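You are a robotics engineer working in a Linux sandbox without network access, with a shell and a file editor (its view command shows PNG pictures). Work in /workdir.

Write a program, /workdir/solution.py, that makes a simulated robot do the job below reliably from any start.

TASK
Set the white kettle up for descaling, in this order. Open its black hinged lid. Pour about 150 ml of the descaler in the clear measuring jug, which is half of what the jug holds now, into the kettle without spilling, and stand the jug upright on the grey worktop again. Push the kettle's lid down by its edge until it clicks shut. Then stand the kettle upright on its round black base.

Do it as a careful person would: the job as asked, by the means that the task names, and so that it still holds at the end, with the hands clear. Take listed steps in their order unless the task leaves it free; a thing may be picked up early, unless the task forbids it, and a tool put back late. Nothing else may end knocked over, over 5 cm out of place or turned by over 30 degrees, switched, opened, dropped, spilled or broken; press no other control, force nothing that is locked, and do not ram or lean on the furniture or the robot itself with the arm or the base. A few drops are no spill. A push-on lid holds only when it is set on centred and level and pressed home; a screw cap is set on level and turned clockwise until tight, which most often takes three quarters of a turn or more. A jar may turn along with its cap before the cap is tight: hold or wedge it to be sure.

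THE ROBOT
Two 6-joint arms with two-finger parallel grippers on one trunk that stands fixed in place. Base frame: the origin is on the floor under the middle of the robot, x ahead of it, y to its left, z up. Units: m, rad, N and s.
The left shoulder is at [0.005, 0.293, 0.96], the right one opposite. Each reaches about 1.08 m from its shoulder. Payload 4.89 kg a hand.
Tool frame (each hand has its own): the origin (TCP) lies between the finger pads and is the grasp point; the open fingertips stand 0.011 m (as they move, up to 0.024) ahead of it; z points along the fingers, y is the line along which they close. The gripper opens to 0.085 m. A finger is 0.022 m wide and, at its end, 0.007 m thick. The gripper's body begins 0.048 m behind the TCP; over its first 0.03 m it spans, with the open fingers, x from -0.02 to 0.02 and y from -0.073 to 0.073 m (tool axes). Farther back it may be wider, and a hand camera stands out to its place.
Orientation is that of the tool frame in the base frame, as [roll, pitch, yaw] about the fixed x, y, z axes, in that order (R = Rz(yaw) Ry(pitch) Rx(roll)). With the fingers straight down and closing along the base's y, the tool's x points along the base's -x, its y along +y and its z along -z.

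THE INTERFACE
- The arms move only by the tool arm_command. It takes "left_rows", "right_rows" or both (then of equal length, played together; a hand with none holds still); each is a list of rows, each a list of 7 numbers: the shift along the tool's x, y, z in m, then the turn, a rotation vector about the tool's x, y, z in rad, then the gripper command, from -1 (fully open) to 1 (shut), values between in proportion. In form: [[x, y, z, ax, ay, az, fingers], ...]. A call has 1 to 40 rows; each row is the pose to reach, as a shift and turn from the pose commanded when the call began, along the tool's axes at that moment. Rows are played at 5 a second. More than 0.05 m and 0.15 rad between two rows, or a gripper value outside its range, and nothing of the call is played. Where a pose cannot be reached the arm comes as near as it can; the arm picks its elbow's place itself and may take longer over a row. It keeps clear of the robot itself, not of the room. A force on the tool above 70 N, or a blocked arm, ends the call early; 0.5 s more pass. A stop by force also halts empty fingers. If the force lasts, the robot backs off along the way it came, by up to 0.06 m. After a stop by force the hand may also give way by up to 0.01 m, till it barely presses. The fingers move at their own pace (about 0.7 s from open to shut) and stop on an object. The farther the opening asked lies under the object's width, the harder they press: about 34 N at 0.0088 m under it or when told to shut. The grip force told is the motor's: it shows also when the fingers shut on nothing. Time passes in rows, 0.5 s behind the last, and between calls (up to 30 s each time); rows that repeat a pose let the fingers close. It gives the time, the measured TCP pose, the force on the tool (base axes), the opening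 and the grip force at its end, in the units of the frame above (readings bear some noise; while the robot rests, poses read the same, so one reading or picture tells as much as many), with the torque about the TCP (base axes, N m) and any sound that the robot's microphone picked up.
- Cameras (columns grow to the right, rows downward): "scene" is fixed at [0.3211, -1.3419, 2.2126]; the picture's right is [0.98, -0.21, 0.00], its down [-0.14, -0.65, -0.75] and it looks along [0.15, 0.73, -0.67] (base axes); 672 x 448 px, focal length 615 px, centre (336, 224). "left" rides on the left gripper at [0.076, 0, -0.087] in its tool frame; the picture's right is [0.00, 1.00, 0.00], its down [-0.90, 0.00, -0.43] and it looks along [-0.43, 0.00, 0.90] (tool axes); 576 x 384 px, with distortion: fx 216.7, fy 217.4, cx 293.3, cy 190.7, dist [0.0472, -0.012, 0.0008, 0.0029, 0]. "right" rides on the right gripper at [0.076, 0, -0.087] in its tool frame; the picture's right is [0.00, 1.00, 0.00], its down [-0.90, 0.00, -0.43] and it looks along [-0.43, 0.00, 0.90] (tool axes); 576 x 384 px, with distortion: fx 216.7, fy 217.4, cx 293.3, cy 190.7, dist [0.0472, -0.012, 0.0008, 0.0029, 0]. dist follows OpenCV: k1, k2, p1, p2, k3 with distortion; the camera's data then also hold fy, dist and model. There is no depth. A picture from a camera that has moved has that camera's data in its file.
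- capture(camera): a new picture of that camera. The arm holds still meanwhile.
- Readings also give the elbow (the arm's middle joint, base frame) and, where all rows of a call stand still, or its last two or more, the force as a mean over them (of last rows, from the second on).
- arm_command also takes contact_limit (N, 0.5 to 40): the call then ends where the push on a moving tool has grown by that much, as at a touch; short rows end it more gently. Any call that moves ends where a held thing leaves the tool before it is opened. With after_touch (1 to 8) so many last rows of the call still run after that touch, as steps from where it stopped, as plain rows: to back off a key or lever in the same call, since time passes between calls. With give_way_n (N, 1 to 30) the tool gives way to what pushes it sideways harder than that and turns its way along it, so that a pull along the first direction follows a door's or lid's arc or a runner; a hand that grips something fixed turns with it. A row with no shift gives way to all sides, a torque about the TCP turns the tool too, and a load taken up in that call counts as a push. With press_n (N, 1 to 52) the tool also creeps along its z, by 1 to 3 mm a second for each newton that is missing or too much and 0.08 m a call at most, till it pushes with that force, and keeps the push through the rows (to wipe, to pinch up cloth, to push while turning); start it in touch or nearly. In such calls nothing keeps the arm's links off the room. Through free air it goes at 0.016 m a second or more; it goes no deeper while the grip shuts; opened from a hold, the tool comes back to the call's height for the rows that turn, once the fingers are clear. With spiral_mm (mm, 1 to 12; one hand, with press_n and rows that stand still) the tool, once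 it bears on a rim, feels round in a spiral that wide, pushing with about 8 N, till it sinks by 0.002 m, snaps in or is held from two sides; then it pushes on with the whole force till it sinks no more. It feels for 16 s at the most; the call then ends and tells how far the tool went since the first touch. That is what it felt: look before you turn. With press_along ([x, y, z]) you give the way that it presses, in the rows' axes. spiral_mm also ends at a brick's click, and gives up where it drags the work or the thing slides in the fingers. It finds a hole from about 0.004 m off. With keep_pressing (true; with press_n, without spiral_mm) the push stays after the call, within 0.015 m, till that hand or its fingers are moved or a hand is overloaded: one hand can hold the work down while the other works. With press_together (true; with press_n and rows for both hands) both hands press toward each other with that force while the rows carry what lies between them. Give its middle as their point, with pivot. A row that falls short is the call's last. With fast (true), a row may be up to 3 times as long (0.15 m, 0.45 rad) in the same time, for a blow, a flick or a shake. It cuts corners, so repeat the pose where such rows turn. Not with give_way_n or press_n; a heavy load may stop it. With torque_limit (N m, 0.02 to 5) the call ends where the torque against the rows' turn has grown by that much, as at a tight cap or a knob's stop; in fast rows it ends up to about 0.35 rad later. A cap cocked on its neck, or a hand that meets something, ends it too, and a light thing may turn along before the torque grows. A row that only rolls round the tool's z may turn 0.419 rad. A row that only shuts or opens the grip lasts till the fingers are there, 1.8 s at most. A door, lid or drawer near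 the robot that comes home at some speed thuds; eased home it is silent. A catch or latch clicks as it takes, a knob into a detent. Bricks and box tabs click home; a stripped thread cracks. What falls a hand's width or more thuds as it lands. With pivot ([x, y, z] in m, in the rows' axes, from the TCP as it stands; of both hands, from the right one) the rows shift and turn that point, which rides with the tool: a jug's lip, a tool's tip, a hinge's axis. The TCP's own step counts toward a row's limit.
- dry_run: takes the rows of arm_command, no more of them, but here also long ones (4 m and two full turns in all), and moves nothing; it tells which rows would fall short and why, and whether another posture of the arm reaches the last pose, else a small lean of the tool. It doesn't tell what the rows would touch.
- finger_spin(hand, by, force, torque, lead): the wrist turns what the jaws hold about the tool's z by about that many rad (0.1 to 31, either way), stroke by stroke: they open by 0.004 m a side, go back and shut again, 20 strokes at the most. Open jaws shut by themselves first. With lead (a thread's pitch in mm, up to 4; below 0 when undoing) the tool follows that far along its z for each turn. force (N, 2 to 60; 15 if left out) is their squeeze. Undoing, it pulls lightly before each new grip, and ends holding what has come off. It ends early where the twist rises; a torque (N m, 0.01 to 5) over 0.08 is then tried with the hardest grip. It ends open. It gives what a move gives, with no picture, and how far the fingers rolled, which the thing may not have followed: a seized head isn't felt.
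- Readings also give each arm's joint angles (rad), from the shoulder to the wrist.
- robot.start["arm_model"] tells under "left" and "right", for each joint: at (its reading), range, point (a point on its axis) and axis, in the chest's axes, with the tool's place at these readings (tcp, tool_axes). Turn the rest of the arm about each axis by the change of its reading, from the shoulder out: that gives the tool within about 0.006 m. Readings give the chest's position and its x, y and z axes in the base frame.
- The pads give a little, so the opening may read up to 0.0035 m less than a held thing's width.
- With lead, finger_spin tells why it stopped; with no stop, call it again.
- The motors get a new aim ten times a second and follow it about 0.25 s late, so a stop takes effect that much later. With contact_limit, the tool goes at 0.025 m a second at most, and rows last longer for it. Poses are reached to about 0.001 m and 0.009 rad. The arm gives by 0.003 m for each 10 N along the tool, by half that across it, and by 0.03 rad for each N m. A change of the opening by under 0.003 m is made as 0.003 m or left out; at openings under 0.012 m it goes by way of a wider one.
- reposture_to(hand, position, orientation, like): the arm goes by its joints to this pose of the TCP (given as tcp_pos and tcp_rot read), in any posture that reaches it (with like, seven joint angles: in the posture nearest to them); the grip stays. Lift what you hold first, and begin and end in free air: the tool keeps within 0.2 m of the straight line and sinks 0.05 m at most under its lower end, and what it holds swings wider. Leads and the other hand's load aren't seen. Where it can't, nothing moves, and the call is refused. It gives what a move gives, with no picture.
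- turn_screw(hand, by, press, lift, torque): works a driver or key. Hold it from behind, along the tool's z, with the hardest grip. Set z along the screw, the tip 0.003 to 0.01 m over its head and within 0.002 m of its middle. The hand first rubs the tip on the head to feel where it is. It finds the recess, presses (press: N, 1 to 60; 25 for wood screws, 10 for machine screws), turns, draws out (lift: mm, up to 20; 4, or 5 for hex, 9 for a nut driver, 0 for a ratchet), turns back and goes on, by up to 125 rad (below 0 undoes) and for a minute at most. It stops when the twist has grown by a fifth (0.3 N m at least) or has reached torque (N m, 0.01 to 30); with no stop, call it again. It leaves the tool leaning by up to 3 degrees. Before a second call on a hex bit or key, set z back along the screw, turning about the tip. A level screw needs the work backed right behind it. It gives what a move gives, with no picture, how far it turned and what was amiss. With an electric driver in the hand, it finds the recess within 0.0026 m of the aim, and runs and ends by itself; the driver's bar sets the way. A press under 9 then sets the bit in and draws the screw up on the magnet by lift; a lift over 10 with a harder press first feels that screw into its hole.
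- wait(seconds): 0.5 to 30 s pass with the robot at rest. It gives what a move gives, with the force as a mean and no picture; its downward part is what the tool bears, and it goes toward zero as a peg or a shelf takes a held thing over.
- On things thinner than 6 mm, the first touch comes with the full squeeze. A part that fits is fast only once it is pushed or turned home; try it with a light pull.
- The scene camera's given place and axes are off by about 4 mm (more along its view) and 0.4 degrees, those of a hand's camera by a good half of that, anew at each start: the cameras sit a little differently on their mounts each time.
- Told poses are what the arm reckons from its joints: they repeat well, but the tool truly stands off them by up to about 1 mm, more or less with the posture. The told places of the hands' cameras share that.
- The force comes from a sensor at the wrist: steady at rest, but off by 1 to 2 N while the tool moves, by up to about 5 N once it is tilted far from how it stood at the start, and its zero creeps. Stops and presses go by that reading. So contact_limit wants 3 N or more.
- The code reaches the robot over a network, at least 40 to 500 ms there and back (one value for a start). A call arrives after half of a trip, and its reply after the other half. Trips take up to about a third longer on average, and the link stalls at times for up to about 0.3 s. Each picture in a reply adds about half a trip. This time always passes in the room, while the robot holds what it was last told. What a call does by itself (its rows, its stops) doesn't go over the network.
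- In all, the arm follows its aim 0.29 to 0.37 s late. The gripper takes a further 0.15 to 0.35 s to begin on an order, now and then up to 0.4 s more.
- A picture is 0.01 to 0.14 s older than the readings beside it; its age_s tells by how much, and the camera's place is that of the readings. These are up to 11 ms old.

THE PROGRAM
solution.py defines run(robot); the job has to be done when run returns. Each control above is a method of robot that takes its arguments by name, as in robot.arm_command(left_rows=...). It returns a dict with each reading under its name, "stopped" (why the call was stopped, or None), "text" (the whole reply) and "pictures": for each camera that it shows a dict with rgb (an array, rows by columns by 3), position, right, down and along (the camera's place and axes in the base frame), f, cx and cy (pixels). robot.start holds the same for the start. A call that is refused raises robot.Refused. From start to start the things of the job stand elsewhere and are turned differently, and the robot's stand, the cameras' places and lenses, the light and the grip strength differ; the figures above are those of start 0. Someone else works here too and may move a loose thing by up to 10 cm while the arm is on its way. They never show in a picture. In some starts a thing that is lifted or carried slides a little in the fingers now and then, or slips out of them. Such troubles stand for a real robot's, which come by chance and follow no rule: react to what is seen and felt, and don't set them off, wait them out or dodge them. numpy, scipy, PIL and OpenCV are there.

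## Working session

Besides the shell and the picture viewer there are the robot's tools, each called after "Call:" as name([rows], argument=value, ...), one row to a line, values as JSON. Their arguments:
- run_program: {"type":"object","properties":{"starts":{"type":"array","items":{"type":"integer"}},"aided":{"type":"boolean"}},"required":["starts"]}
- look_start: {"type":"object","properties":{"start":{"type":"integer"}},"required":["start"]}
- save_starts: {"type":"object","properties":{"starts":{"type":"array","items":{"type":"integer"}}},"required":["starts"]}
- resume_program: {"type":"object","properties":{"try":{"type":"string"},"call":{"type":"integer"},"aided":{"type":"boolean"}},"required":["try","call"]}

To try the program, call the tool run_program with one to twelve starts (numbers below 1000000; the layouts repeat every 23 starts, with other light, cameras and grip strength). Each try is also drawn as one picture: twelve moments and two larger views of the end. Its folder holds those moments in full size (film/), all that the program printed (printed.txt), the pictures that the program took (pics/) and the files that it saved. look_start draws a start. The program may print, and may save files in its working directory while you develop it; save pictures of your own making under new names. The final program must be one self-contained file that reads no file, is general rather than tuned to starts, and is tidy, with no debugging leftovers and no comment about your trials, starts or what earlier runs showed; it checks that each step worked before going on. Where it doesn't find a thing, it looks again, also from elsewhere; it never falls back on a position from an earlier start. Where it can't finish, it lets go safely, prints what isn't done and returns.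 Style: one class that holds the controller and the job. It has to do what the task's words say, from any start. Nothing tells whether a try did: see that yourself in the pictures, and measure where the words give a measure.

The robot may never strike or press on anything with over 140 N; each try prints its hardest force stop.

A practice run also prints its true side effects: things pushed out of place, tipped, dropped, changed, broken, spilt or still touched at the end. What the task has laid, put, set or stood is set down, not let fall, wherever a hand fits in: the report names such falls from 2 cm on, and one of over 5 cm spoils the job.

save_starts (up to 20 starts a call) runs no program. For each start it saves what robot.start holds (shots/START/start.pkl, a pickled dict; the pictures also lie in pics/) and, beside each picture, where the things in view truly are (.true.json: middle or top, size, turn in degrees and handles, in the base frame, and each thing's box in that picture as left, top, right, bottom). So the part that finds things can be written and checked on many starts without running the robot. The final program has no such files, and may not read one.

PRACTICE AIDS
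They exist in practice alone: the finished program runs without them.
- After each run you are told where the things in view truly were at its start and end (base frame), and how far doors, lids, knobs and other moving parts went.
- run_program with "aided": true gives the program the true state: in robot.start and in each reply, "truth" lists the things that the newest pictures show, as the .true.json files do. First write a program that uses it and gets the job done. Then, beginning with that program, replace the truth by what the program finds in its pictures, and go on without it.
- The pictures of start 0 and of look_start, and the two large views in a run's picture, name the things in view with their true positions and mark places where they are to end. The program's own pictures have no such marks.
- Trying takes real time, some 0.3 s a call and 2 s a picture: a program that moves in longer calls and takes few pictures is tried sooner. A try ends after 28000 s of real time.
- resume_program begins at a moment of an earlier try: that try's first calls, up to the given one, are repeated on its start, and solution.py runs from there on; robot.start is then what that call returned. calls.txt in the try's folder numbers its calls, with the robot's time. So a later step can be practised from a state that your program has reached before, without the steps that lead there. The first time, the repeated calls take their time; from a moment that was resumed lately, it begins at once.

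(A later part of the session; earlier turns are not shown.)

Call:
run_program(starts=[5,1], aided=true)

```text
start 5: the program ran to its end; ended at 146 s after 62 calls; force stops 0; side effects: none; picture: runs/023_start5/film.png
truly, at the start (base frame, m): kettle lid middle [0.508, -0.227, 1.109], turned to -0.0 degrees (shut 0.0, open 82.0); measuring jug middle [0.479, 0.065, 0.982], turned 110.0 degrees; kettle middle [0.48, -0.231, 1.008], turned -171.0 degrees; sink unit worktop top [0.649, -0.075, 0.91], turned -90.0 degrees; kettle base top [0.829, -0.128, 0.927], turned -62.0 degrees
truly, at the end (base frame, m): kettle lid middle [0.831, -0.128, 1.125], turned to -0.0 degrees (shut 0.0, open 82.0); measuring jug middle [0.479, 0.065, 0.982], turned 110.0 degrees; kettle middle [0.803, -0.129, 1.024], turned -177.0 degrees; sink unit worktop top [0.649, -0.075, 0.91], turned -90.0 degrees; kettle base cord middle [0.834, -0.044, 0.978]; kettle base middle [0.829, -0.128, 0.921], turned 28.0 degrees; kettle plug middle [0.949, -0.04, 1.08], turned -90.0 degrees; crumpled cloth middle [0.723, 0.121, 0.942], turned -150.0 degrees; washing-up liquid middle [0.891, 0.165, 1.022], turned -80.0 degrees
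truly, parts that move: kettle lid turns from 0 (shut) to 82 (open) degrees: -0 at the start, -0 to -0 on the way, -0 at the end; kettle switch turns from 0 (shut) to 14 (open) degrees: -0 at the start, -0 to -0 on the way, 0 at the end; top sink unit drawer slides from 0 (shut) to 475 (open) mm: 0 at the start, 0 to 0 on the way, 0 at the end; second sink unit drawer slides from 0 (shut) to 475 (open) mm: 0 at the start, 0 to 0 on the way, 0 at the end; top left spares cabinet drawer slides from 0 (shut) to 117 (open) mm: 0 at the start, 0 to 0 on the way, 0 at the end; middle left spares cabinet drawer slides from 0 (shut) to 117 (open) mm: 0 at the start, 0 to 0 on the way, 0 at the end
(0, 0) est err [-1 -5 -2] tilt 0.9 -> true [ 2.   0.1 16.1] tilt 0 0.2 seen [ 1.8  1.  17. ]
(7, 0) est err [ 1 -2 -2] tilt 0.7 -> true [ 2.5  0.5 16.1] tilt 0 0.1 seen [ 2.   1.4 17. ]
trouble no free way for the right arm

start 1: the program ran to its end; ended at 189 s after 92 calls; force stops 0; side effects: kettle is still touched; picture: runs/023_start1/film.png
truly, at the start (base frame, m): kettle lid middle [0.431, -0.151, 1.109], turned to -0.0 degrees (shut 0.0, open 82.0); measuring jug middle [0.41, 0.133, 0.982], turned -71.0 degrees; kettle middle [0.457, -0.162, 1.008], turned -22.0 degrees; sink unit worktop top [0.649, -0.075, 0.91], turned -90.0 degrees; kettle base top [0.734, -0.204, 0.927], turned -100.0 degrees; kettle switch middle [0.444, -0.26, 0.932], turned to -0.0 degrees (shut 0.0, open 14.0)
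truly, at the end (base frame, m): kettle lid middle [0.735, -0.214, 1.125], turned to -0.0 degrees (shut 0.0, open 82.0); measuring jug middle [0.41, 0.133, 0.982], turned -71.0 degrees; kettle middle [0.743, -0.24, 1.024], turned -73.0 degrees; sink unit worktop top [0.649, -0.075, 0.91], turned -90.0 degrees; kettle switch middle [0.658, -0.291, 0.948], turned to 0.0 degrees (shut 0.0, open 14.0); kettle base middle [0.734, -0.204, 0.921], turned -10.0 degrees; top left spares cabinet drawer middle [0.875, -0.554, 0.941], slid to 0.0 (shut 0.0, open 0.117); kettle base cord middle [0.826, -0.068, 0.975]; middle left spares cabinet drawer middle [0.875, -0.554, 0.873], slid to 0.0 (shut 0.0, open 0.117); micro switch middle [0.832, -0.58, 0.864], turned -77.0 degrees; bottom left spares cabinet drawer middle [0.875, -0.554, 0.806], slid to 0.0 (shut 0.0, open 0.117); kettle plug middle [0.949, -0.04, 1.08], turned -90.0 degrees; top middle spares cabinet drawer middle [0.874, -0.66, 0.941], slid to 0.0 (shut 0.0, open 0.117); middle middle spares cabinet drawer middle [0.874, -0.66, 0.873], slid to 0.0 (shut 0.0, open 0.117); sponge middle [0.51, -0.53, 0.796]; grease tin middle [0.685, -0.65, 0.79], turned -90.0 degrees
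truly, parts that move: kettle lid turns from 0 (shut) to 82 (open) degrees: -0 at the start, -0 to -0 on the way, -0 at the end; kettle switch turns from 0 (shut) to 14 (open) degrees: -0 at the start, -0 to -0 on the way, 0 at the end; top left spares cabinet drawer slides from 0 (shut) to 117 (open) mm: 0 at the start, 0 to 0 on the way, 0 at the end; middle left spares cabinet drawer slides from 0 (shut) to 117 (open) mm: 0 at the start, 0 to 0 on the way, 0 at the end; bottom left spares cabinet drawer slides from 0 (shut) to 117 (open) mm: 0 at the start, 0 to 0 on the way, 0 at the end; top middle spares cabinet drawer slides from 0 (shut) to 117 (open) mm: 0 at the start, 0 to 0 on the way, 0 at the end; middle middle spares cabinet drawer slides from 0 (shut) to 117 (open) mm: 0 at the start, 0 to 0 on the way, 0 at the end; bottom middle spares cabinet drawer slides from 0 (shut) to 117 (open) mm: 0 at the start, 0 to 0 on the way, 0 at the end
(0, 0) est err [ 2 -2 -1] tilt 0.3 -> true [-1.5  1.  16. ] tilt 0 0.1 seen [-5.9  0.5 17. ]
(7, 0) est err [-8 -1  2] tilt 2.4 -> true [ 5.6 -1.6 16.1] tilt 0 0.1 seen [ 3.9 -3.  17. ]
(0, -7) est err [-1  1  1] tilt 0.9 -> true [ 0.7 -7.3 15.9] tilt 0 0.1 seen [-2.1 -8.5 17. ]
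trouble no way to carry the kettle
```

View /workdir/runs/023_start1/film.png

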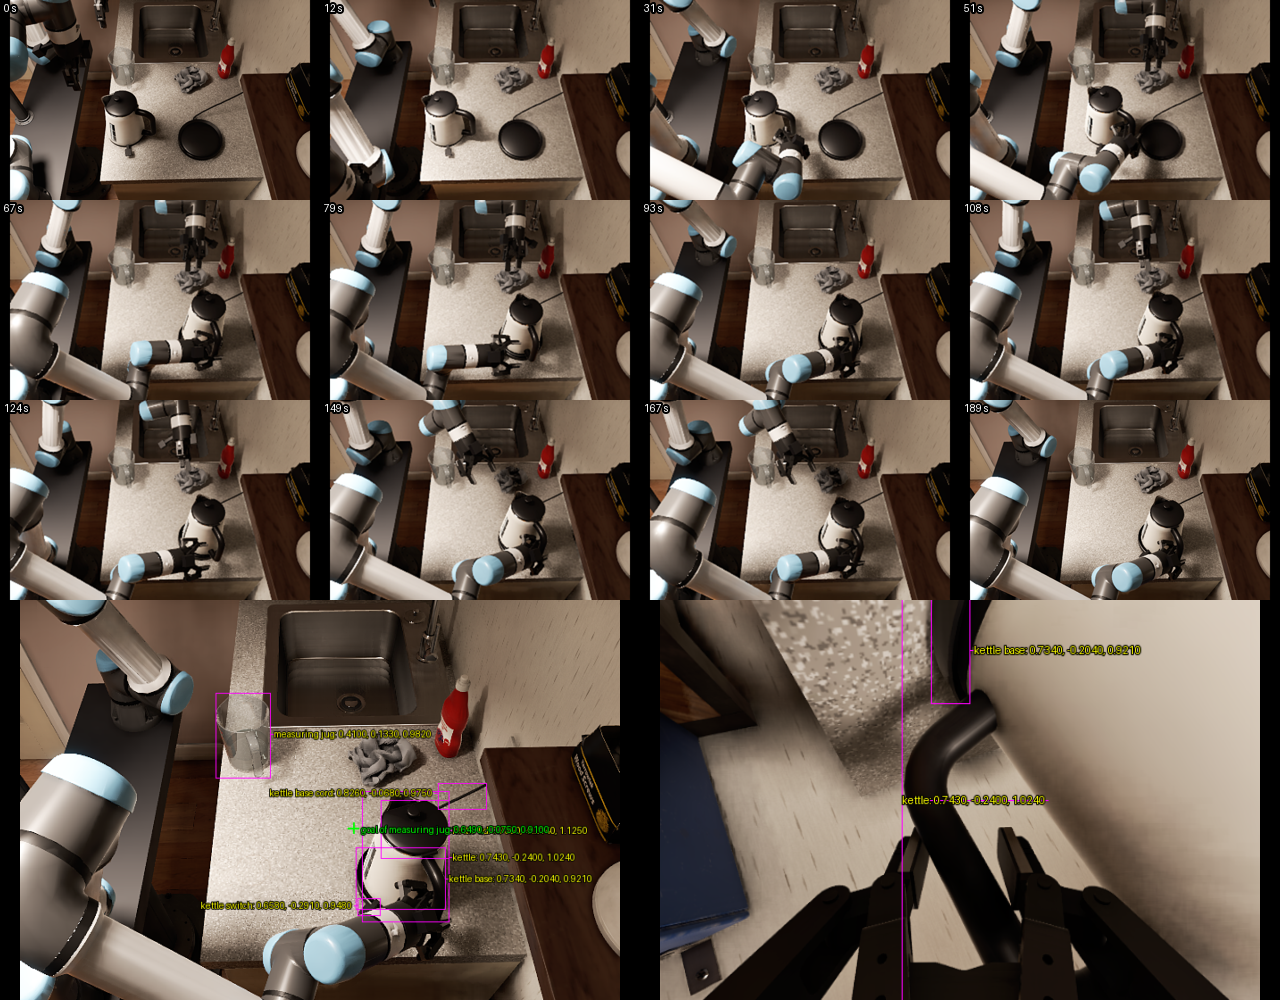

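```bash
cd /workdir && grep -v " base " runs/023_start1/events.txt | cut -c1-150 | tail -32; grep -v " base " runs/023_start5/events.txt | cut -c1-150 | tail -16
```

```text
   20 search survey/look 5 kettle q0.45/239 err [-2 0 0|0.0 0.0 0.5]
   20 search survey/look 5 jug q0.47/264 err [-1 0 0|0.0 0.0 -1.3]
   20 lid 0 q0.05/35 -0.0
   30 fit take/reach_for 6 kettle q0.60/70 mv [2 0 -1|-0.0 0.1 0.9] err [0 0 -1|-0.0 0.1 1.4]
   46 fit seat_kettle/follow_kettle 8 kettle* q0.45/108 mv [13 -25 -9|-4.9 -4.4 6.4] err [5 1 -4|1.1 -2.6 0.9] gap45.0/22
   51 fit seat_kettle/follow_kettle 10 kettle* q0.47/142 mv [-1 -13 1|-2.8 0.6 3.3] err [3 4 -2|1.4 -1.4 -1.3] gap45.3/22
   61 fit seat_kettle/follow_kettle 12 kettle* q0.45/121 mv [0 -17 2|-3.2 0.3 5.5] err [0 -7 0|-0.6 -0.2 1.0] gap45.3/21
   64 fit seat_kettle/follow_kettle 14 kettle* q0.47/120 mv [0 -10 0|-2.1 -0.1 2.8] err [0 -5 0|-0.6 -0.5 0.6] gap45.6/22
   67 fit seat_kettle/follow_kettle 16 kettle* q0.48/121 mv [-1 -4 0|-0.7 0.3 0.9] err [-1 -5 0|-0.5 -0.1 0.2] gap45.6/22
   73 touch carry set_down short 24.1 [-0.6  0.3 -8. ]
   79 fit seat_kettle/follow_kettle 18 kettle q0.47/147 mv [-1 -2 -1|-0.1 -0.0 0.1] err [-3 -3 0|0.1 0.0 -1.5]
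   88 fit take/reach_for 19 kettle q0.59/71 mv [2 4 -1|-0.0 0.0 0.1] err [0 1 0|0.1 0.1 -1.4]
  104 fit seat_kettle/follow_kettle 21 kettle* q0.42/121 mv [3 -22 -3|-4.4 -1.0 3.2] err [-2 3 1|0.7 0.1 -4.8] gap44.3/22
  107 fit seat_kettle/follow_kettle 23 kettle* q0.44/120 mv [2 -9 -2|-1.0 -1.0 2.9] err [-2 10 0|2.4 -0.4 -7.1] gap45.0/22
  112 fit seat_kettle/follow_kettle 25 kettle* q0.46/118 mv [2 -5 -2|-0.9 -0.4 2.5] err [0 6 -1|1.7 -0.8 -4.8] gap45.0/22
  119 touch carry set_down short 23.2 [-0.1  0.4 -9.1]
  124 fit seat_kettle/follow_kettle 27 kettle q0.50/151 mv [0 -11 0|-0.0 -0.0 4.7] err [-1 -1 1|0.0 -0.1 -2.5]
  133 fit take/reach_for 28 kettle q0.58/71 mv [2 3 -1|0.0 0.0 0.7] err [0 2 0|0.0 -0.1 -1.8]
  149 fit seat_kettle/follow_kettle 30 kettle* q0.41/127 mv [7 -23 -5|-4.1 -2.3 6.3] err [2 2 -2|1.1 -1.4 -2.5] gap44.3/22
  152 fit seat_kettle/follow_kettle 32 kettle* q0.44/126 mv [-1 -8 0|-1.2 0.4 1.7] err [0 6 -1|2.2 -0.7 -4.4] gap45.0/22
  157 fit seat_kettle/follow_kettle 34 kettle* q0.48/126 mv [3 -13 0|-2.2 -0.5 6.1] err [1 -2 -1|0.5 -1.1 -0.2] gap45.0/22
  161 fit seat_kettle/follow_kettle 36 kettle* q0.49/125 mv [0 -5 0|-1.2 0.2 1.2] err [1 -2 -1|0.1 -0.8 -0.5] gap45.0/22
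  167 touch carry set_down short 24.3 [-0.9  0.  -7.6]
  172 fit seat_kettle/follow_kettle 38 kettle q0.51/152 mv [-2 -4 -1|-0.0 -0.1 1.8] err [-1 -3 0|-0.1 -0.0 -0.1]
  181 fit take/reach_for 39 kettle q0.61/71 mv [1 3 -1|0.0 0.0 -0.4] err [0 0 0|-0.1 0.1 -0.5]
   20 search survey/look 5 jug q0.42/283 err [0 0 0|0.0 0.0 -0.2]
   20 lid 0 q0.12/38 -0.0
   35 fit take/reach_for 6 kettle q0.40/103 mv [-3 3 0|-0.1 0.0 -1.6] err [-2 4 0|-0.1 0.0 -2.5]
   51 fit seat_kettle/follow_kettle 8 kettle* q0.39/136 mv [-15 4 13|1.7 8.7 2.8] err [-3 -5 -2|-1.6 0.4 2.6] gap37.4/36
   56 fit seat_kettle/follow_kettle 10 kettle* q0.43/156 mv [3 11 2|2.8 -0.3 -4.6] err [1 2 0|0.5 -0.5 -0.4] gap37.4/37
   68 fit seat_kettle/follow_kettle 12 kettle* q0.45/160 mv [-1 6 2|1.8 0.5 -0.9] err [-1 -1 1|0.3 0.6 1.1] gap37.1/36
   74 touch carry set_down short 23.6 [ -0.6   1.4 -10.7]
   80 fit seat_kettle/follow_kettle 14 kettle q0.51/206 mv [-1 5 -1|-0.1 0.1 -2.6] err [0 1 0|-0.2 -0.1 -0.2]
   99 fit take/reach_for 15 kettle q0.60/70 mv [1 -2 1|0.0 0.0 0.4] err [2 -1 2|-0.1 -0.2 0.2]
  114 fit seat_kettle/follow_kettle 17 kettle* q0.41/120 mv [-16 -18 19|-4.1 11.7 5.7] err [1 -4 1|1.3 -0.0 3.1] gap33.6/38
  118 fit seat_kettle/follow_kettle 19 kettle* q0.48/95 mv [-1 -21 4|-3.8 1.2 6.7] err [1 -17 3|-0.9 0.8 7.3] gap33.3/38
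  123 fit seat_kettle/follow_kettle 21 kettle* q0.49/67 mv [0 5 -2|-0.4 -0.7 -3.2] err [1 0 1|1.4 -0.0 1.4] gap33.3/38
  126 fit seat_kettle/follow_kettle 23 kettle* q0.48/92 mv [1 -16 2|-1.9 0.4 5.7] err [1 -15 3|-0.7 0.6 6.2] gap33.3/39
  129 fit seat_kettle/follow_kettle 25 kettle* q0.59/59 mv [1 8 -1|0.4 -0.6 -3.7] err [1 -3 1|0.8 0.1 1.9] gap33.3/38
  135 touch carry set_down short 25.9 [ -1.8   1.1 -10.5]
  141 fit seat_kettle/follow_kettle 27 kettle q0.56/75 mv [5 0 0|0.0 -0.0 -0.8] err [1 -2 1|0.1 -0.1 0.4]
```

```bash
cd /workdir; ls; wc -l src/* dev/*.py; cat dev/mk.sh; cat src/a_head*
```

```text
dev
pics
runs
shots
solution.py
src
start0
   192 src/a_head.py
   190 src/b_arm.py
   174 src/c_motion.py
   195 src/d_plan.py
   224 src/e_vision.py
   318 src/f_job.py
   105 dev/aid.py
    93 dev/base.py
    48 dev/calib.py
    25 dev/camerr.py
    29 dev/cover.py
    20 dev/cover2.py
    38 dev/diag.py
     1 dev/dump.py
    31 dev/e1.py
    27 dev/e10.py
    33 dev/e11.py
    40 dev/e12.py
    17 dev/e2.py
    38 dev/e3.py
    17 dev/e4.py
    36 dev/e5.py
    13 dev/e6.py
    23 dev/e7.py
    27 dev/e8.py
    35 dev/e9.py
    35 dev/fing.py
    12 dev/fing2.py
    29 dev/geo.py
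    10 dev/logs.py
    33 dev/mock.py
    31 dev/model.py
    15 dev/mont.py
    10 dev/show.py
    39 dev/sol.py
     9 dev/table.py
    13 dev/tgauge.py
    20 dev/tsearch.py
    31 dev/x1.py
    21 dev/x2.py
  2297 total
#!/bin/bash
# build solution.py from the parts and the named dev files
cd /workdir; cat src/*.py > solution.py; for f in "$@"; do cat dev/$f.py >> solution.py; done; python3 -c "import ast;ast.parse(open('solution.py').read())"
"""Set the kettle up for descaling: open its lid, pour in descaler, shut the lid, stand it on its base.

Poses are 4 x 4 matrices in the base frame. A thing's own frame has its origin under its axis,
z up and x toward its handle.
"""
import contextlib
import itertools

import cv2
import numpy as np
from scipy.interpolate import PchipInterpolator
from scipy.ndimage import map_coordinates, maximum_filter
from scipy.spatial.distance import cdist
from scipy.spatial.transform import Rotation

X, Y, Z = np.eye(3)
DEG = np.pi / 180
HANDS = ("right", "left")
SIDE = {"left": 1, "right": -1}
OTHER = {"left": "right", "right": "left"}
FULL_GAP = 0.0853
UPPER_ARM, FOREARM, WRIST_OFFSET, WRIST_LINK, HAND_LENGTH = 0.425, 0.392, 0.134, 0.1, 0.242
CAMERA = np.array([0.076, 0.0, -0.087])

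WORKTOP_Z = 0.91
WORKTOP_DEPTH, WORKTOP_WIDTH = 0.609, 0.576
HINGE = np.array([0.0585, 0.0, 0.199])
KNOB = np.array([-0.016, 0.0, 0.2235])
LID_OPEN = 82 * DEG
KETTLE_BAR = 0.1215
JUG_LIP = np.array([-0.072, 0.0, 0.145])
JUG_GRIP = np.array([0.075, 0.0, 0.105])
JUG_FLOOR, JUG_INSIDE, JUG_FLARE, JUG_WEIR = 0.004, 0.0475, 0.069, 0.065
MEASURE = 150.0
AMOUNTS = np.arange(40.0, 450.0, 2.0)
BASE_SEAT = 0.017
KETTLE_LIFT = 0.045
JAW_ROLL = 28 * DEG
KETTLE_SLANT = 37 * DEG

FOUND = {"worktop": 0.3, "kettle": 0.28, "jug": 0.36, "base": 0.48}
STILL_THERE = {"kettle": 0.14, "jug": 0.24, "base": 0.16}
CHANCE = {"sharp": 0.1, "wide": 0.25}
STANDING_SPREAD = 5, 5, 1, 0.1, 0.1, 4
HELD_SPREAD = {"jug": (1.5, 3, 10, 2, 1.2, 2), "kettle": (4, 4, 8, 3, 6, 4)}

inv = np.linalg.inv
Trouble = RuntimeError


def unit(v):
    return v / np.linalg.norm(v, axis=-1, keepdims=True)


def dot(a, b):
    return np.sum(a * b, axis=-1)


def wrap(angle):
    return (angle + np.pi) % (2 * np.pi) - np.pi


def heading(angle):
    return np.stack([np.cos(angle), np.sin(angle), np.zeros_like(angle)], -1)


def pose(position, rotation=np.eye(3)):
    result = np.eye(4)
    result[:3, :3], result[:3, 3] = rotation, position
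    return result


def frame(position, z, x):
    """The pose whose z axis is z and whose x axis lies as near to x as it can."""
    z = unit(z)
    x = unit(x - z * (x @ z))
    return pose(position, np.stack([x, np.cross(z, x), z], 1))


def turn(axis, angle, about=np.zeros(3)):
    rotation = Rotation.from_rotvec(axis * angle).as_matrix()
    return pose(about - rotation @ about, rotation)


def standing(x, y, yaw, height=0.0):
    return pose([x, y, WORKTOP_Z + height]) @ turn(Z, yaw)


def yaw_of(place):
    return np.arctan2(place[1, 0], place[0, 0])


def tilt_of(place):
    return np.arccos(np.clip(place[2, 2], -1, 1))


def moved(place, points):
    return points @ np.swapaxes(place[..., :3, :3], -1, -2) + place[..., None, :3, 3]


def apart(a, b):
    """Distance and angle between two poses."""
    return np.linalg.norm(a[:3, 3] - b[:3, 3]), Rotation.from_matrix(a[:3, :3].T @ b[:3, :3]).magnitude()


def through(places, step=0.03, angle=0.12):
    """Poses along straight lines through the given ones, at most step and angle apart."""
    result = [places[0]]
    for a, b in zip(places, places[1:]):
        spin = Rotation.from_matrix(a[:3, :3].T @ b[:3, :3]).as_rotvec()
        shift = b[:3, 3] - a[:3, 3]
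        count = max(1, int(np.ceil(max(np.linalg.norm(shift) / step, np.linalg.norm(spin) / angle))))
        shares = np.arange(1, count + 1)[:, None] / count
        for share, rotation in zip(shares, Rotation.from_rotvec(shares * spin).as_matrix()):
            result.append(pose(a[:3, 3] + share * shift, a[:3, :3] @ rotation))
    return np.array(result)


def ring(radius, height, count, start=0.0, stop=2 * np.pi):
    angles = start + (stop - start) * (np.arange(count) + 0.5) / count
    return heading(angles) * radius + height * Z


def stroke(points, normal, half=(1e-4, 1e-4), sides=(0,), dark=False, facing=False, taper=0.0, weight=1.0):
    """Samples of a bar along a flat curve, a row each, whose edges show in a picture.

    half: its half widths in the curve's plane and along the normal. sides: 1 and -1 for both edges,
    0 for the outer one. dark: it is darker than what lies behind. facing: it shows only on the side
    turned to the eye. taper: by what share it widens per metre.
    """
    middles, tangents = (points[1:] + points[:-1]) / 2, unit(np.diff(points, axis=0))
    rows = np.hstack([middles, tangents, np.cross(tangents, normal), normal + 0 * middles])
    extras = [np.broadcast_arrays(*half, side, dark, facing, taper, weight, rows[:, 0])[:-1] for side in sides]
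    return np.vstack([np.column_stack([rows, *extra]) for extra in extras])


def loop(radius, height, count, spout=(0, 0)):
    """A closed level curve round z; spout gives what its radius gains, at steps of 10 degrees from -x."""
    angles = np.linspace(-np.pi, np.pi, count + 1)
    gain = np.interp(np.pi - np.abs(angles), np.arange(len(spout)) * 10 * DEG, spout)
    return heading(angles) * (radius + gain)[:, None] + height * Z


def bend(corners, count):
    """A smooth curve in the xz plane through these (x, z)."""
    lengths = np.append(0, np.cumsum(np.linalg.norm(np.diff(corners, axis=0), axis=1)))
    return np.insert(PchipInterpolator(lengths, corners)(np.linspace(0, lengths[-1], count + 1)), 1, 0, axis=1)


def wall(radius, flare, low, high, count):
    """The two edges of an upright cone."""
    heights = np.linspace(low, high, count + 1)
    radii = radius + flare * (heights[1:] + heights[:-1]) / 2
    return stroke(np.outer(heights, Z), Y, (radii, radii), (1, -1), taper=flare / radii)


def lid_outline(angle):
    swing, edge = turn(Y, angle, HINGE), np.maximum(loop(0.052, 0.198, 36), [-0.039, -1, -1])
    return np.vstack([stroke(moved(swing, edge), swing[:3, 2], (0.006, 0.0038), dark=True),
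                      stroke(moved(swing, loop(0.0075, 0.221, 10) - 0.016 * X), swing[:3, 2], (0.004, 0.004), weight=0.5)])


BACK = pose(-0.075 * Z)
JUG_LIFT = pose(0.11 * Z)

FINGERS = np.vstack([stroke(np.linspace((x, sign * y1, z1), (x, sign * y2, z2), 6) / 1000, X, sides=(1,))
                     for sign in (1, -1) for x, y1, z1, y2, z2 in [
                         (11.7, 72.9, -51.6, 74.2, -40), (11.7, 72.7, -35.8, 68.8, -34.2), (5.2, 68.5, -31.8, 62.7, -29.6),
                         (4.2, 58.3, -19.8, 58.2, 1.8), (-12.8, 43.6, 9.2, 43.7, -23.9), (17.7, 29.9, -48.4, 20.6, -59.3),
                         (18.2, 12.9, -53, 7.6, -53.1), (9.2, 49.5, 9.7, 44.9, 9.7)]])
WORKTOP_EDGES = [stroke(np.linspace(start, end, 38), Z, sides=(1,), dark=True)
                 for start, end in [(0.5 * Y, 0 * Y), (0 * X, 0.45 * X)]]
SPOUT = 0.0244, 0.0164, 0.0055, 0.0026, 0.0016, 0
LID = {angle: lid_outline(angle) for angle in (0.0, LID_OPEN)}
ROUND_PARTS = {
    "kettle": np.vstack([wall(0.078, -0.104, 0.012, 0.18, 14),
                         stroke(loop(0.079, 0.0115, 40), Z, (0.0027, 0.005), (1, -1), dark=True, facing=True, weight=0.7)]),
    "jug": np.vstack([wall(0.05, 0.069, 0.004, 0.13, 14), stroke(loop(0.0486, 0.0028, 36), Z, (0.002, 0.002), facing=True)]),
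    "base": stroke(loop(0.0858, 0.012, 48), Z, (0.0052, 0.0128), dark=True)}
RIMS = {
    "kettle": np.vstack([stroke(loop(0.0556, 0.1947, 48, SPOUT), Z, dark=True),
                         stroke(loop(0.058, 0.1955, 48, SPOUT), Z, (0.0024, 0.0024), weight=0.5)]),
    "jug": stroke(loop(0.059, 0.145, 48, (0.0115, 0.0088, 0.0022, 0.0005, 0)), Z, (0.001, 0.0006), (1, -1), weight=0.5)}
HANDLES = {
    "kettle": np.vstack([
        stroke(bend([(0.066, 0.178), (0.096, 0.179), (0.1174, 0.159), (0.12, 0.121), (0.1227, 0.071), (0.111, 0.048),
                     (0.082, 0.04)], 22), Y, (0.011, 0.011), (1, -1), dark=True),
        stroke(np.outer(np.linspace(0.104, 0.126, 4), heading(-61.4 * DEG)) + 0.0214 * Z, Z, (0.013, 0.005), (1, -1), dark=True)]),
    "jug": stroke(bend([(0.062, 0.135), (0.079, 0.136), (0.091, 0.129), (0.0954, 0.12), (0.0925, 0.037)], 16),
                  Y, (0.006, 0.0098), (1, -1))}
```

```bash
cd /workdir; cat src/b_arm* src/c_motion*
```

```text
class KettleJob:
    """The two-arm controller and the job that it does."""

    def __init__(self, robot):
        self.robot = robot
        self.readings = dict(robot.start)
        self.aim = {hand: self.tool(hand) for hand in HANDS}
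        self.fingers = {hand: -1.0 for hand in HANDS}
        self.heard = ""
        self.corner = None
        self.place = {}
        self.lid = 0.0
        self.load = {}
        self.reserved = {}
        self.parked = {}
        for hand in HANDS:
            _, centres, radii = self.arm_balls(hand, self.inverse(hand, self.rest_pose(hand)[None]), FULL_GAP)
            self.parked[hand] = centres[0], radii
        self.mount = {hand: self.find_mount(hand, robot.start["pictures"][hand]) for hand in HANDS}
        self.full = None
        self.left = 2 * MEASURE
        self.poured = False

    # ---- Arm geometry ----

    @staticmethod
    def inverse(hand, tools):
        """Joint angles (elbow up, hand under the wrist) for tool poses; NaN where out of reach."""
        side = SIDE[hand]
        along, across = tools[:, :3, 2], tools[:, :3, 0]
        wrist = tools[:, :3, 3] - HAND_LENGTH * along - [0.06, side * 0.42, 0.96]
        with np.errstate(invalid="ignore", divide="ignore"):
            swing = np.arctan2(wrist[:, 1], wrist[:, 0]) + side * np.arcsin(WRIST_OFFSET / np.hypot(*wrist[:, :2].T))
            out = heading(swing)
            inward = -side * np.cross(Z, out)
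            yaw = np.arccos(np.clip(dot(inward, along), -1, 1))
            normal = (inward * np.cos(yaw)[:, None] - along) / np.sin(yaw)[:, None]
            pitch = np.arctan2(dot(normal, out), normal[:, 2])
            link = out * np.cos(pitch)[:, None] - np.sin(pitch)[:, None] * Z
            reach, rise = dot(wrist - WRIST_LINK * link, out), (wrist - WRIST_LINK * link)[:, 2]
            elbow = np.arccos((reach ** 2 + rise ** 2 - UPPER_ARM ** 2 - FOREARM ** 2) / (2 * UPPER_ARM * FOREARM))
            lift = np.arctan2(reach, rise) - np.arctan2(FOREARM * np.sin(elbow), UPPER_ARM + FOREARM * np.cos(elbow))
            bend = wrap(lift + elbow - pitch - 1.8) + 1.8
            roll = np.arctan2(side * dot(np.cross(link, across), along), -dot(link, across))
        return np.stack([-side * swing, lift, elbow, bend, yaw, roll], 1)

    @staticmethod
    def forward(hand, joints):
        """Tool poses, and the centres and radii of balls that cover the arm, for joint angles."""
        side = SIDE[hand]
        _, lift, elbow, bend, yaw, roll = joints.T[:, :, None]
        out = heading(-side * joints[:, 0])
        inward = -side * np.cross(Z, out)
        root = np.array([0.06, side * 0.42, 0.96]) + 0 * out
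        middle = root + UPPER_ARM * (out * np.sin(lift) + Z * np.cos(lift))
        first = middle + FOREARM * (out * np.sin(lift + elbow) + Z * np.cos(lift + elbow))
        pitch = lift + elbow - bend
        link, normal = out * np.cos(pitch) - Z * np.sin(pitch), out * np.sin(pitch) + Z * np.cos(pitch)
        second = first + WRIST_OFFSET * inward
        wrist = second + WRIST_LINK * link
        along = inward * np.cos(yaw) - normal * np.sin(yaw)
        across = side * np.cross(along, link) * np.sin(roll) - link * np.cos(roll)
        tools = np.tile(np.eye(4), (len(joints), 1, 1))
        tools[:, :3] = np.stack([across, np.cross(along, across), along, wrist + HAND_LENGTH * along], 2)
        balls = [(root + (middle - root) * k / 5 + 0.138 * inward, 0.068) for k in range(6)] + [(middle, 0.068)]
        balls += [(middle + (first - middle) * k / 7, 0.05) for k in range(1, 8)]
        balls += [(centre, 0.052) for centre in (first + 0.06 * inward, second - 0.02 * link, second + 0.04 * link,
                                                 wrist - 0.02 * along, wrist + 0.03 * along, wrist + 0.075 * along)]
        return tools, np.stack([centre for centre, _ in balls], 1), np.array([radius for _, radius in balls])

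    @staticmethod
    def hand_balls(gap):
        """Balls (x, y, z, radius) that cover the gripper and its camera; the first six are the fingers'."""
        fingers = [(0, gap / 2 + 0.005, 0.007, 0.012), (0, gap / 2 + 0.008, -0.012, 0.013),
                   (0, gap / 2 + 0.017, -0.035, 0.019), (0, 0.05, -0.075, 0.025), (0.08, 0.018, -0.102, 0.028)]
        pairs = [(x, sign * y, z, radius) for x, y, z, radius in fingers for sign in (1, -1)]
        return np.array(pairs + [(0, 0, -0.088, 0.04), (0, 0, -0.125, 0.042), (0.05, 0, -0.13, 0.025),
                                 (-0.045, 0, -0.13, 0.02)])

    # ---- Clearance ----

    def columns(self, name):
        """Upright cylinders (x, y, radius, bottom, top) that cover a standing thing."""
        parts = {
            "kettle": [(0, 0, 0.078, 0, 0.07), (0, 0, 0.072, 0.07, 0.13), (0, 0, 0.066, 0.13, 0.209),
                       (-0.016, 0, 0.012, 0.2, 0.228), (-0.063, 0, 0.02, 0.16, 0.2), (0.121, 0, 0.015, 0.035, 0.19),
                       (0.097, 0, 0.015, 0.035, 0.192), (0.075, 0, 0.015, 0.035, 0.192), (0.05, -0.092, 0.02, 0, 0.032)],
            "jug": [(0, 0, 0.061, 0, 0.146), (-0.054, 0, 0.019, 0.11, 0.146), (0.072, 0, 0.014, 0.12, 0.144),
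                    (0.091, 0, 0.014, 0.035, 0.144)],
            "base": [(0, 0, 0.09, 0, 0.023)]}[name]
        if name == "kettle" and self.lid > 0.5:
            parts += [(0.052, 0.018 * k, 0.016, 0.2, 0.303 - 0.003 * k * k) for k in range(-3, 4)]
            parts += [(0.068, 0, 0.014, 0.26, 0.29)]
        parts, place = np.array(parts), self.place[name]
        centres = moved(place, parts[:, :3] * [1, 1, 0])
        return np.column_stack([centres[:, :2], parts[:, 2], parts[:, 3:] + place[2, 3]])

    @staticmethod
    def hull(name):
        """Points on the outside of a thing, in its own frame."""
        if name == "jug":
            return np.vstack([ring(0.05 + 0.069 * z, z, 14) for z in (0, 0.05, 0.1, 0.145)]
                             + [JUG_LIP, (0.102, 0, 0.035), (0.102, 0, 0.09), (0.102, 0, 0.14)])
        return np.vstack([ring(0.078 - 0.092 * z, z, 16) for z in (0, 0.06, 0.13, 0.2)]
                         + [(-0.081, 0, 0.196), (0.048, -0.124, 0.02), (0.079, -0.107, 0.02)]
                         + [(0.137, y, z) for y in (-0.012, 0.012) for z in (0.05, 0.11, 0.17)])

    def room_distance(self, points, worktop=True):
        """Distance of points from the furniture and what stands about, placed from the worktop's near right corner."""
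        if self.corner is None or "kettle" not in self.place:
            return np.minimum(np.maximum(points[..., 2] - 1.17, 0.25 - points[..., 0]), 0.74 - points[..., 0])
        x, y = self.corner
        back = max(x + WORKTOP_DEPTH, self.place["base"][0, 3] + 0.108 if "base" in self.place else 0)
        boxes = [(back, -2, 0, 2, 2, 3), (back - 0.21, -2, 1.42, 2, y + 0.064, 3), (back - 0.2, -2, 0, 2, y - 0.066, 1.1),
                 (back - 0.28, y + 0.754, 0, 2, 2, 1.25), (-1, -0.15, 0, 0.1, 0.15, 1.0)]
        boxes = np.array(boxes + [(0.22, -2, 0, 2, 2, WORKTOP_Z)] * worktop)
        outside = np.maximum(boxes[:, :3] - points[..., None, :], points[..., None, :] - boxes[:, 3:])
        distance = (np.linalg.norm(np.maximum(outside, 0), axis=-1) + np.minimum(outside.max(-1), 0)).min(-1)
        clutter = np.array([(x + 0.385, y + 0.486, 0.08, 0, 0.98), (x + 0.553, y + 0.53, 0.04, 0, 1.14),
                            (back, y + 0.325, 0.035, 1.02, 1.12)])
        return np.minimum(distance, self.column_distance(points, clutter))

    @staticmethod
    def column_distance(points, columns):
        x, y, z = (points[..., k, None] for k in range(3))
        wide = np.hypot(x - columns[:, 0], y - columns[:, 1]) - columns[:, 2]
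        high = np.maximum(columns[:, 3] - z, z - columns[:, 4])
        return (np.hypot(np.maximum(wide, 0), np.maximum(high, 0)) + np.minimum(np.maximum(wide, high), 0)).min(-1)

    def arm_balls(self, hand, joints, gap):
        """Tool poses, and the centres and radii of the balls of the arm followed by those of its hand."""
        tools, centres, radii = self.forward(hand, joints)
        balls = self.hand_balls(gap)
        return tools, np.concatenate([centres, moved(tools, balls[:, :3])], 1), np.append(radii, balls[:, 3])

    @contextlib.contextmanager
    def supposing(self, lid=None, **places):
        """Lets plans be tried with the lid or things placed otherwise."""
        kept = self.place, self.lid
        self.place, self.lid = {**self.place, **places}, self.lid if lid is None else lid
        yield
        self.place, self.lid = kept

    def clearance(self, hand, joints, gap=FULL_GAP, near=None, load=None, alone=False):
        """The least room around an arm at these joint angles.

        The gripper and its load may come close to the thing named by near. With alone, the other
        arm is taken to be parked.
        """
        tools, centres, radii = self.arm_balls(hand, joints, gap)
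        room = [self.room_distance(centres[:, 4:]) - radii[4:]]
        carried = {name for name, _ in self.load.values()} | {load[0] if load else None}
        points = moved(tools @ load[1], self.hull(load[0])) if load else None
        for name in set(self.place) - carried:
            free = self.column_distance(centres, self.columns(name)) - radii
            room.append(free[:, :20] if name == near else free)
            if load and name != near:
                room.append(self.column_distance(points, self.columns(name)))
        if load:
            room.append(self.room_distance(points, worktop=False))
        spread = np.linalg.norm(centres[:, 20:, None] - centres[:, None, :13], axis=-1)
        room.append(spread - radii[20:, None] - radii[:13])
        others, sizes = self.parked[OTHER[hand]] if alone else self.occupied(OTHER[hand])
        room.append(cdist(centres.reshape(-1, 3), others).reshape(len(centres), len(radii), -1) - radii[:, None] - sizes - 0.01)
        return min(free.min() for free in room)

    def occupied(self, hand):
        """Balls that cover an arm and its load as it stands, and wherever it is about to go."""
        tools, centres, radii = self.arm_balls(hand, np.vstack([self.joints(hand), *self.reserved.get(hand, ())]), FULL_GAP)
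        if hand in self.load:
            name, grip = self.load[hand]
            points = moved(tools @ grip, self.hull(name)[::2])
            centres, radii = np.concatenate([centres, points], 1), np.append(radii, np.full(points.shape[1], 0.02))
        return centres.reshape(-1, 3), np.tile(radii, len(tools))

    @staticmethod
    def slack(joints):
        """How far (rad) a run of joint angles keeps from the joints' ends and from awkward postures."""
        if not np.isfinite(joints).all() or np.abs(np.diff(joints, axis=0)).max(initial=0) > 0.6:
            return -1.0
        low, high = np.array([[-1.6, -1.3, 0.25, -1.0, 0.2, -3.0], [1.6, 1.8, 2.75, 4.6, 2.9, 3.0]])
        return min((joints - low).min(), (high - joints).min())

    def ease(self, hand, poses, alone=True, **options):
        """A score from 0 to 2 for the room and reach along these tool poses; -1 where they can't be made."""
        joints = self.inverse(hand, np.asarray(poses))
        slack = self.slack(joints)
        room = self.clearance(hand, joints, alone=alone, **options) if slack >= 0 else 0
        return -1.0 if room < 0.004 else 2 * min(room / 0.025, slack / 0.25, 1)

    # ---- Motion ----

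    def note(self, reply):
        self.readings.update(reply)
        self.heard += "".join(line for line in reply["text"].splitlines() if line.startswith("heard"))
        return reply

    def tool(self, hand):
        rotation = Rotation.from_euler("xyz", self.readings[hand + "_tcp_rot"]).as_matrix()
        return pose(self.readings[hand + "_tcp_pos"], rotation)

    def joints(self, hand):
        return np.delete(self.readings[hand + "_joint angles"], 2)

    def gap(self, hand):
        return self.readings[hand + "_finger_gap"]

    def force(self, hand):
        return np.array(self.readings[hand + "_contact_force"])

    def follow(self, hand, poses, step=0.04, angle=0.13, touch=None):
        """Moves the tool through poses. With touch (N) it ends at a contact; the result tells whether it did."""
        path = through([self.aim[hand], *poses], step, angle)[1:]
        for part in np.array_split(path, (len(path) + 39) // 40):
            steps = inv(self.aim[hand]) @ part
            rows = np.column_stack([steps[:, :3, 3], Rotation.from_matrix(steps[:, :3, :3]).as_rotvec(),
                                    np.full(len(part), self.fingers[hand])])
            limit = {"contact_limit": touch} if touch else {}
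            stopped = self.note(self.robot.arm_command(**{hand + "_rows": rows.tolist()}, **limit))["stopped"]
            if touch and stopped and "as much as was asked" in stopped:
                line = through([self.aim[hand], *part], 0.0005)
                self.aim[hand] = line[np.linalg.norm(line[:, :3, 3] - self.tool(hand)[:3, 3], axis=1).argmin()]
                return True
            distance, twist = apart(part[-1], self.tool(hand))
            self.aim[hand] = part[-1]
            if stopped or distance > 0.015 or twist > 0.15:
                self.aim[hand] = self.tool(hand)
                if stopped and "left the tool" in stopped:
                    self.load.pop(hand, None)
                raise Trouble(f"the {hand} arm didn't get there: {stopped or 'it fell short'}")
        return False

    def set_gap(self, gap, hand):
        """Sets the opening that the next rows ask for."""
        self.fingers[hand] = float(np.clip(1 - 2 * gap / FULL_GAP, -1, 1))

    def jaws(self, hand, gap):
        self.set_gap(gap, hand)
        self.follow(hand, [self.aim[hand]])

    def pause(self, seconds):
        self.note(self.robot.wait(seconds=seconds))

    def route(self, hand, goal):
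        """Tool poses on a free way to the goal, straight in the joints or by way of poses in between, or None."""
        start, end = self.inverse(hand, np.array([self.aim[hand], goal]))
        lift, drop = self.inverse(hand, pose(0.1 * Z) @ np.array([self.aim[hand], goal]))
        rest = self.inverse(hand, self.rest_pose(hand)[None])[0]
        random = np.random.default_rng(0)
        detours = [[], [drop], [lift], [lift, drop], [rest], [lift, rest, drop]]
        detours += [[(start + end) / 2 + random.normal(0, 0.35, 6)] for _ in range(60)]
        detours += [[start + random.normal(0, 0.25, 6), end + random.normal(0, 0.25, 6)] for _ in range(200)]
        options = dict(gap=FULL_GAP, load=self.load.get(hand))
        room = min(self.clearance(hand, np.array([start, end]), **options) - 0.004, 0.025)
        for detour in detours:
            stops = np.array([start, *detour, end])
            if min(self.slack(stop[None]) for stop in stops[1:]) < 0 or not np.isfinite(start).all():
                continue
            legs = []
            for a, b in zip(stops, stops[1:]):
                tools = self.forward(hand, np.linspace(a, b, 9))[0]
                distance, twist = np.sum([apart(*pair) for pair in zip(tools, tools[1:])], 0)
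                legs.append(np.linspace(a, b, 2 + int(max(distance / 0.04, twist / 0.13)))[1:])
            if self.clearance(hand, np.vstack(legs), **options) >= room:
                return self.forward(hand, np.vstack(legs))[0]
        return None

    def travel(self, hand, goal, gap=FULL_GAP):
        """Takes an empty hand to the goal."""
        self.set_gap(gap, hand)
        if max(apart(self.aim[hand], goal)) > 1e-4:
            poses = self.route(hand, goal)
            if poses is None:
                raise Trouble(f"no free way for the {hand} arm")
            self.follow(hand, poses, 0.049, 0.148)

    @staticmethod
    def rest_pose(hand):
        return frame(np.array([0.32, SIDE[hand] * 0.58, 1.32]), -Z, -X)

    def park(self, hand):
        self.travel(hand, self.rest_pose(hand))

    @staticmethod
    def viewpoint(target, bearing, elevation, distance, roll):
        """The tool pose whose camera looks at the target from there, keeping it clear of the fingers."""
        sight = -(heading(bearing) * np.cos(elevation) + Z * np.sin(elevation))
        up = turn(sight, roll)[:3, :3] @ (Z * np.cos(elevation) - heading(bearing) * np.sin(elevation))
        return frame(target - distance * sight, sight, up) @ turn(Y, 13 * DEG) @ pose(-CAMERA)

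    def viewpoints(self, hands, target, bearings, elevations, distances, sights=()):
        """Hands and tool poses for a picture of the target, the best first; earlier choices and a free sight count for more."""
        options = []
        for hand in hands:
            busy = OTHER[hand] in self.load
            balls = self.occupied(OTHER[hand]) if busy else None
            choices = itertools.product(enumerate(bearings), enumerate(elevations), enumerate(distances))
            for (i, bearing), (j, elevation), (k, distance) in choices:
                tools = np.array([self.viewpoint(target, bearing, elevation * DEG, distance, roll)
                                  for roll in np.arange(6) * 60 * DEG])
                cost = 0.5 * i / len(bearings) + 0.2 * j + 0.2 * k + 0.5 * hands.index(hand)
                if len(sights):
                    cost += 3 * (1 - self.in_sight(moved(tools[0], CAMERA[None])[0], sights, balls).mean())
                for tool, joints in zip(tools, self.inverse(hand, tools)):
                    ease = self.ease(hand, [tool], alone=not busy, gap=FULL_GAP) if self.slack(joints[None]) > 0.05 else 0
                    if ease > 1:
                        options.append((cost - ease + 0.05 * np.abs(joints - self.joints(hand)).max(), hand, tool))
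        return [option[1:] for option in sorted(options, key=lambda option: option[0])]

    def go_to_view(self, choices):
        """Takes a hand to the first of the viewpoints to which there is a way, and gives that hand."""
        for hand, tool in choices[:20]:
            if OTHER[hand] not in self.load:
                self.park(OTHER[hand])
            if self.route(hand, tool) is not None:
                self.travel(hand, tool)
                return hand
        return None

    def behind_kettle(self, eye, points):
        """Which points the kettle's body and lid hide from the eye, all in the kettle's frame."""
        rays = points - eye + 1e-9
        bottom, top = -eye[..., 2] / rays[..., 2], (0.194 - eye[..., 2]) / rays[..., 2]
        low, high = np.maximum(np.minimum(bottom, top), 0), np.minimum(np.maximum(bottom, top), 1)
        nearest = -dot(rays[..., :2], eye[..., :2]) / dot(rays[..., :2], rays[..., :2])
        hidden = False
        for share in low, np.clip(nearest, low, high):
            x, y, z = np.moveaxis(eye + rays * share[..., None], -1, 0)
            hidden = hidden | (np.hypot(x, y) < 0.073 - 0.098 * z)
        lid = turn(Y, self.lid, HINGE) @ pose(HINGE * Z)
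        share = (lid[:3, 3] - eye) @ lid[:3, 2] / (rays @ lid[:3, 2])
        x, y, _ = np.moveaxis((eye + rays * share[..., None] - lid[:3, 3]) @ lid[:3, :3], -1, 0)
        return (hidden & (low < high)) | ((np.hypot(x, y) < 0.053) & (x > -0.038) & (0 < share) & (share < 1))

    def in_sight(self, eye, points, balls=None):
        """Which points are not hidden from the eye by the kettle's body or by these balls."""
        local = moved(inv(self.where("kettle")), np.vstack([eye, points]))
        free = ~self.behind_kettle(local[0], local[1:])
        if balls is not None:
            rays, centres = points - eye, balls[0] - eye
            shares = np.clip(rays @ centres.T / dot(rays, rays)[:, None], 0, 1)
            free &= (np.linalg.norm(shares[..., None] * rays[:, None] - centres, axis=-1) > balls[1]).all(1)
        return free

    def where(self, name):
        """A thing's pose, standing or in a hand; None where it isn't known."""
        for hand, (held, grip) in self.load.items():
            if held == name:
                return self.aim[hand] @ grip
        return self.place.get(name)

    def look(self, *wishes):
        """A view from the best of the viewpoints."""
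        hand = self.go_to_view(self.viewpoints(*wishes))
        if hand is None:
            raise Trouble("no way to a viewpoint")
        return self.snap(hand)

    @staticmethod
    def need(plan, purpose):
        if plan[0] < 0:
            raise Trouble("no way to " + purpose)
        return plan[1]
```

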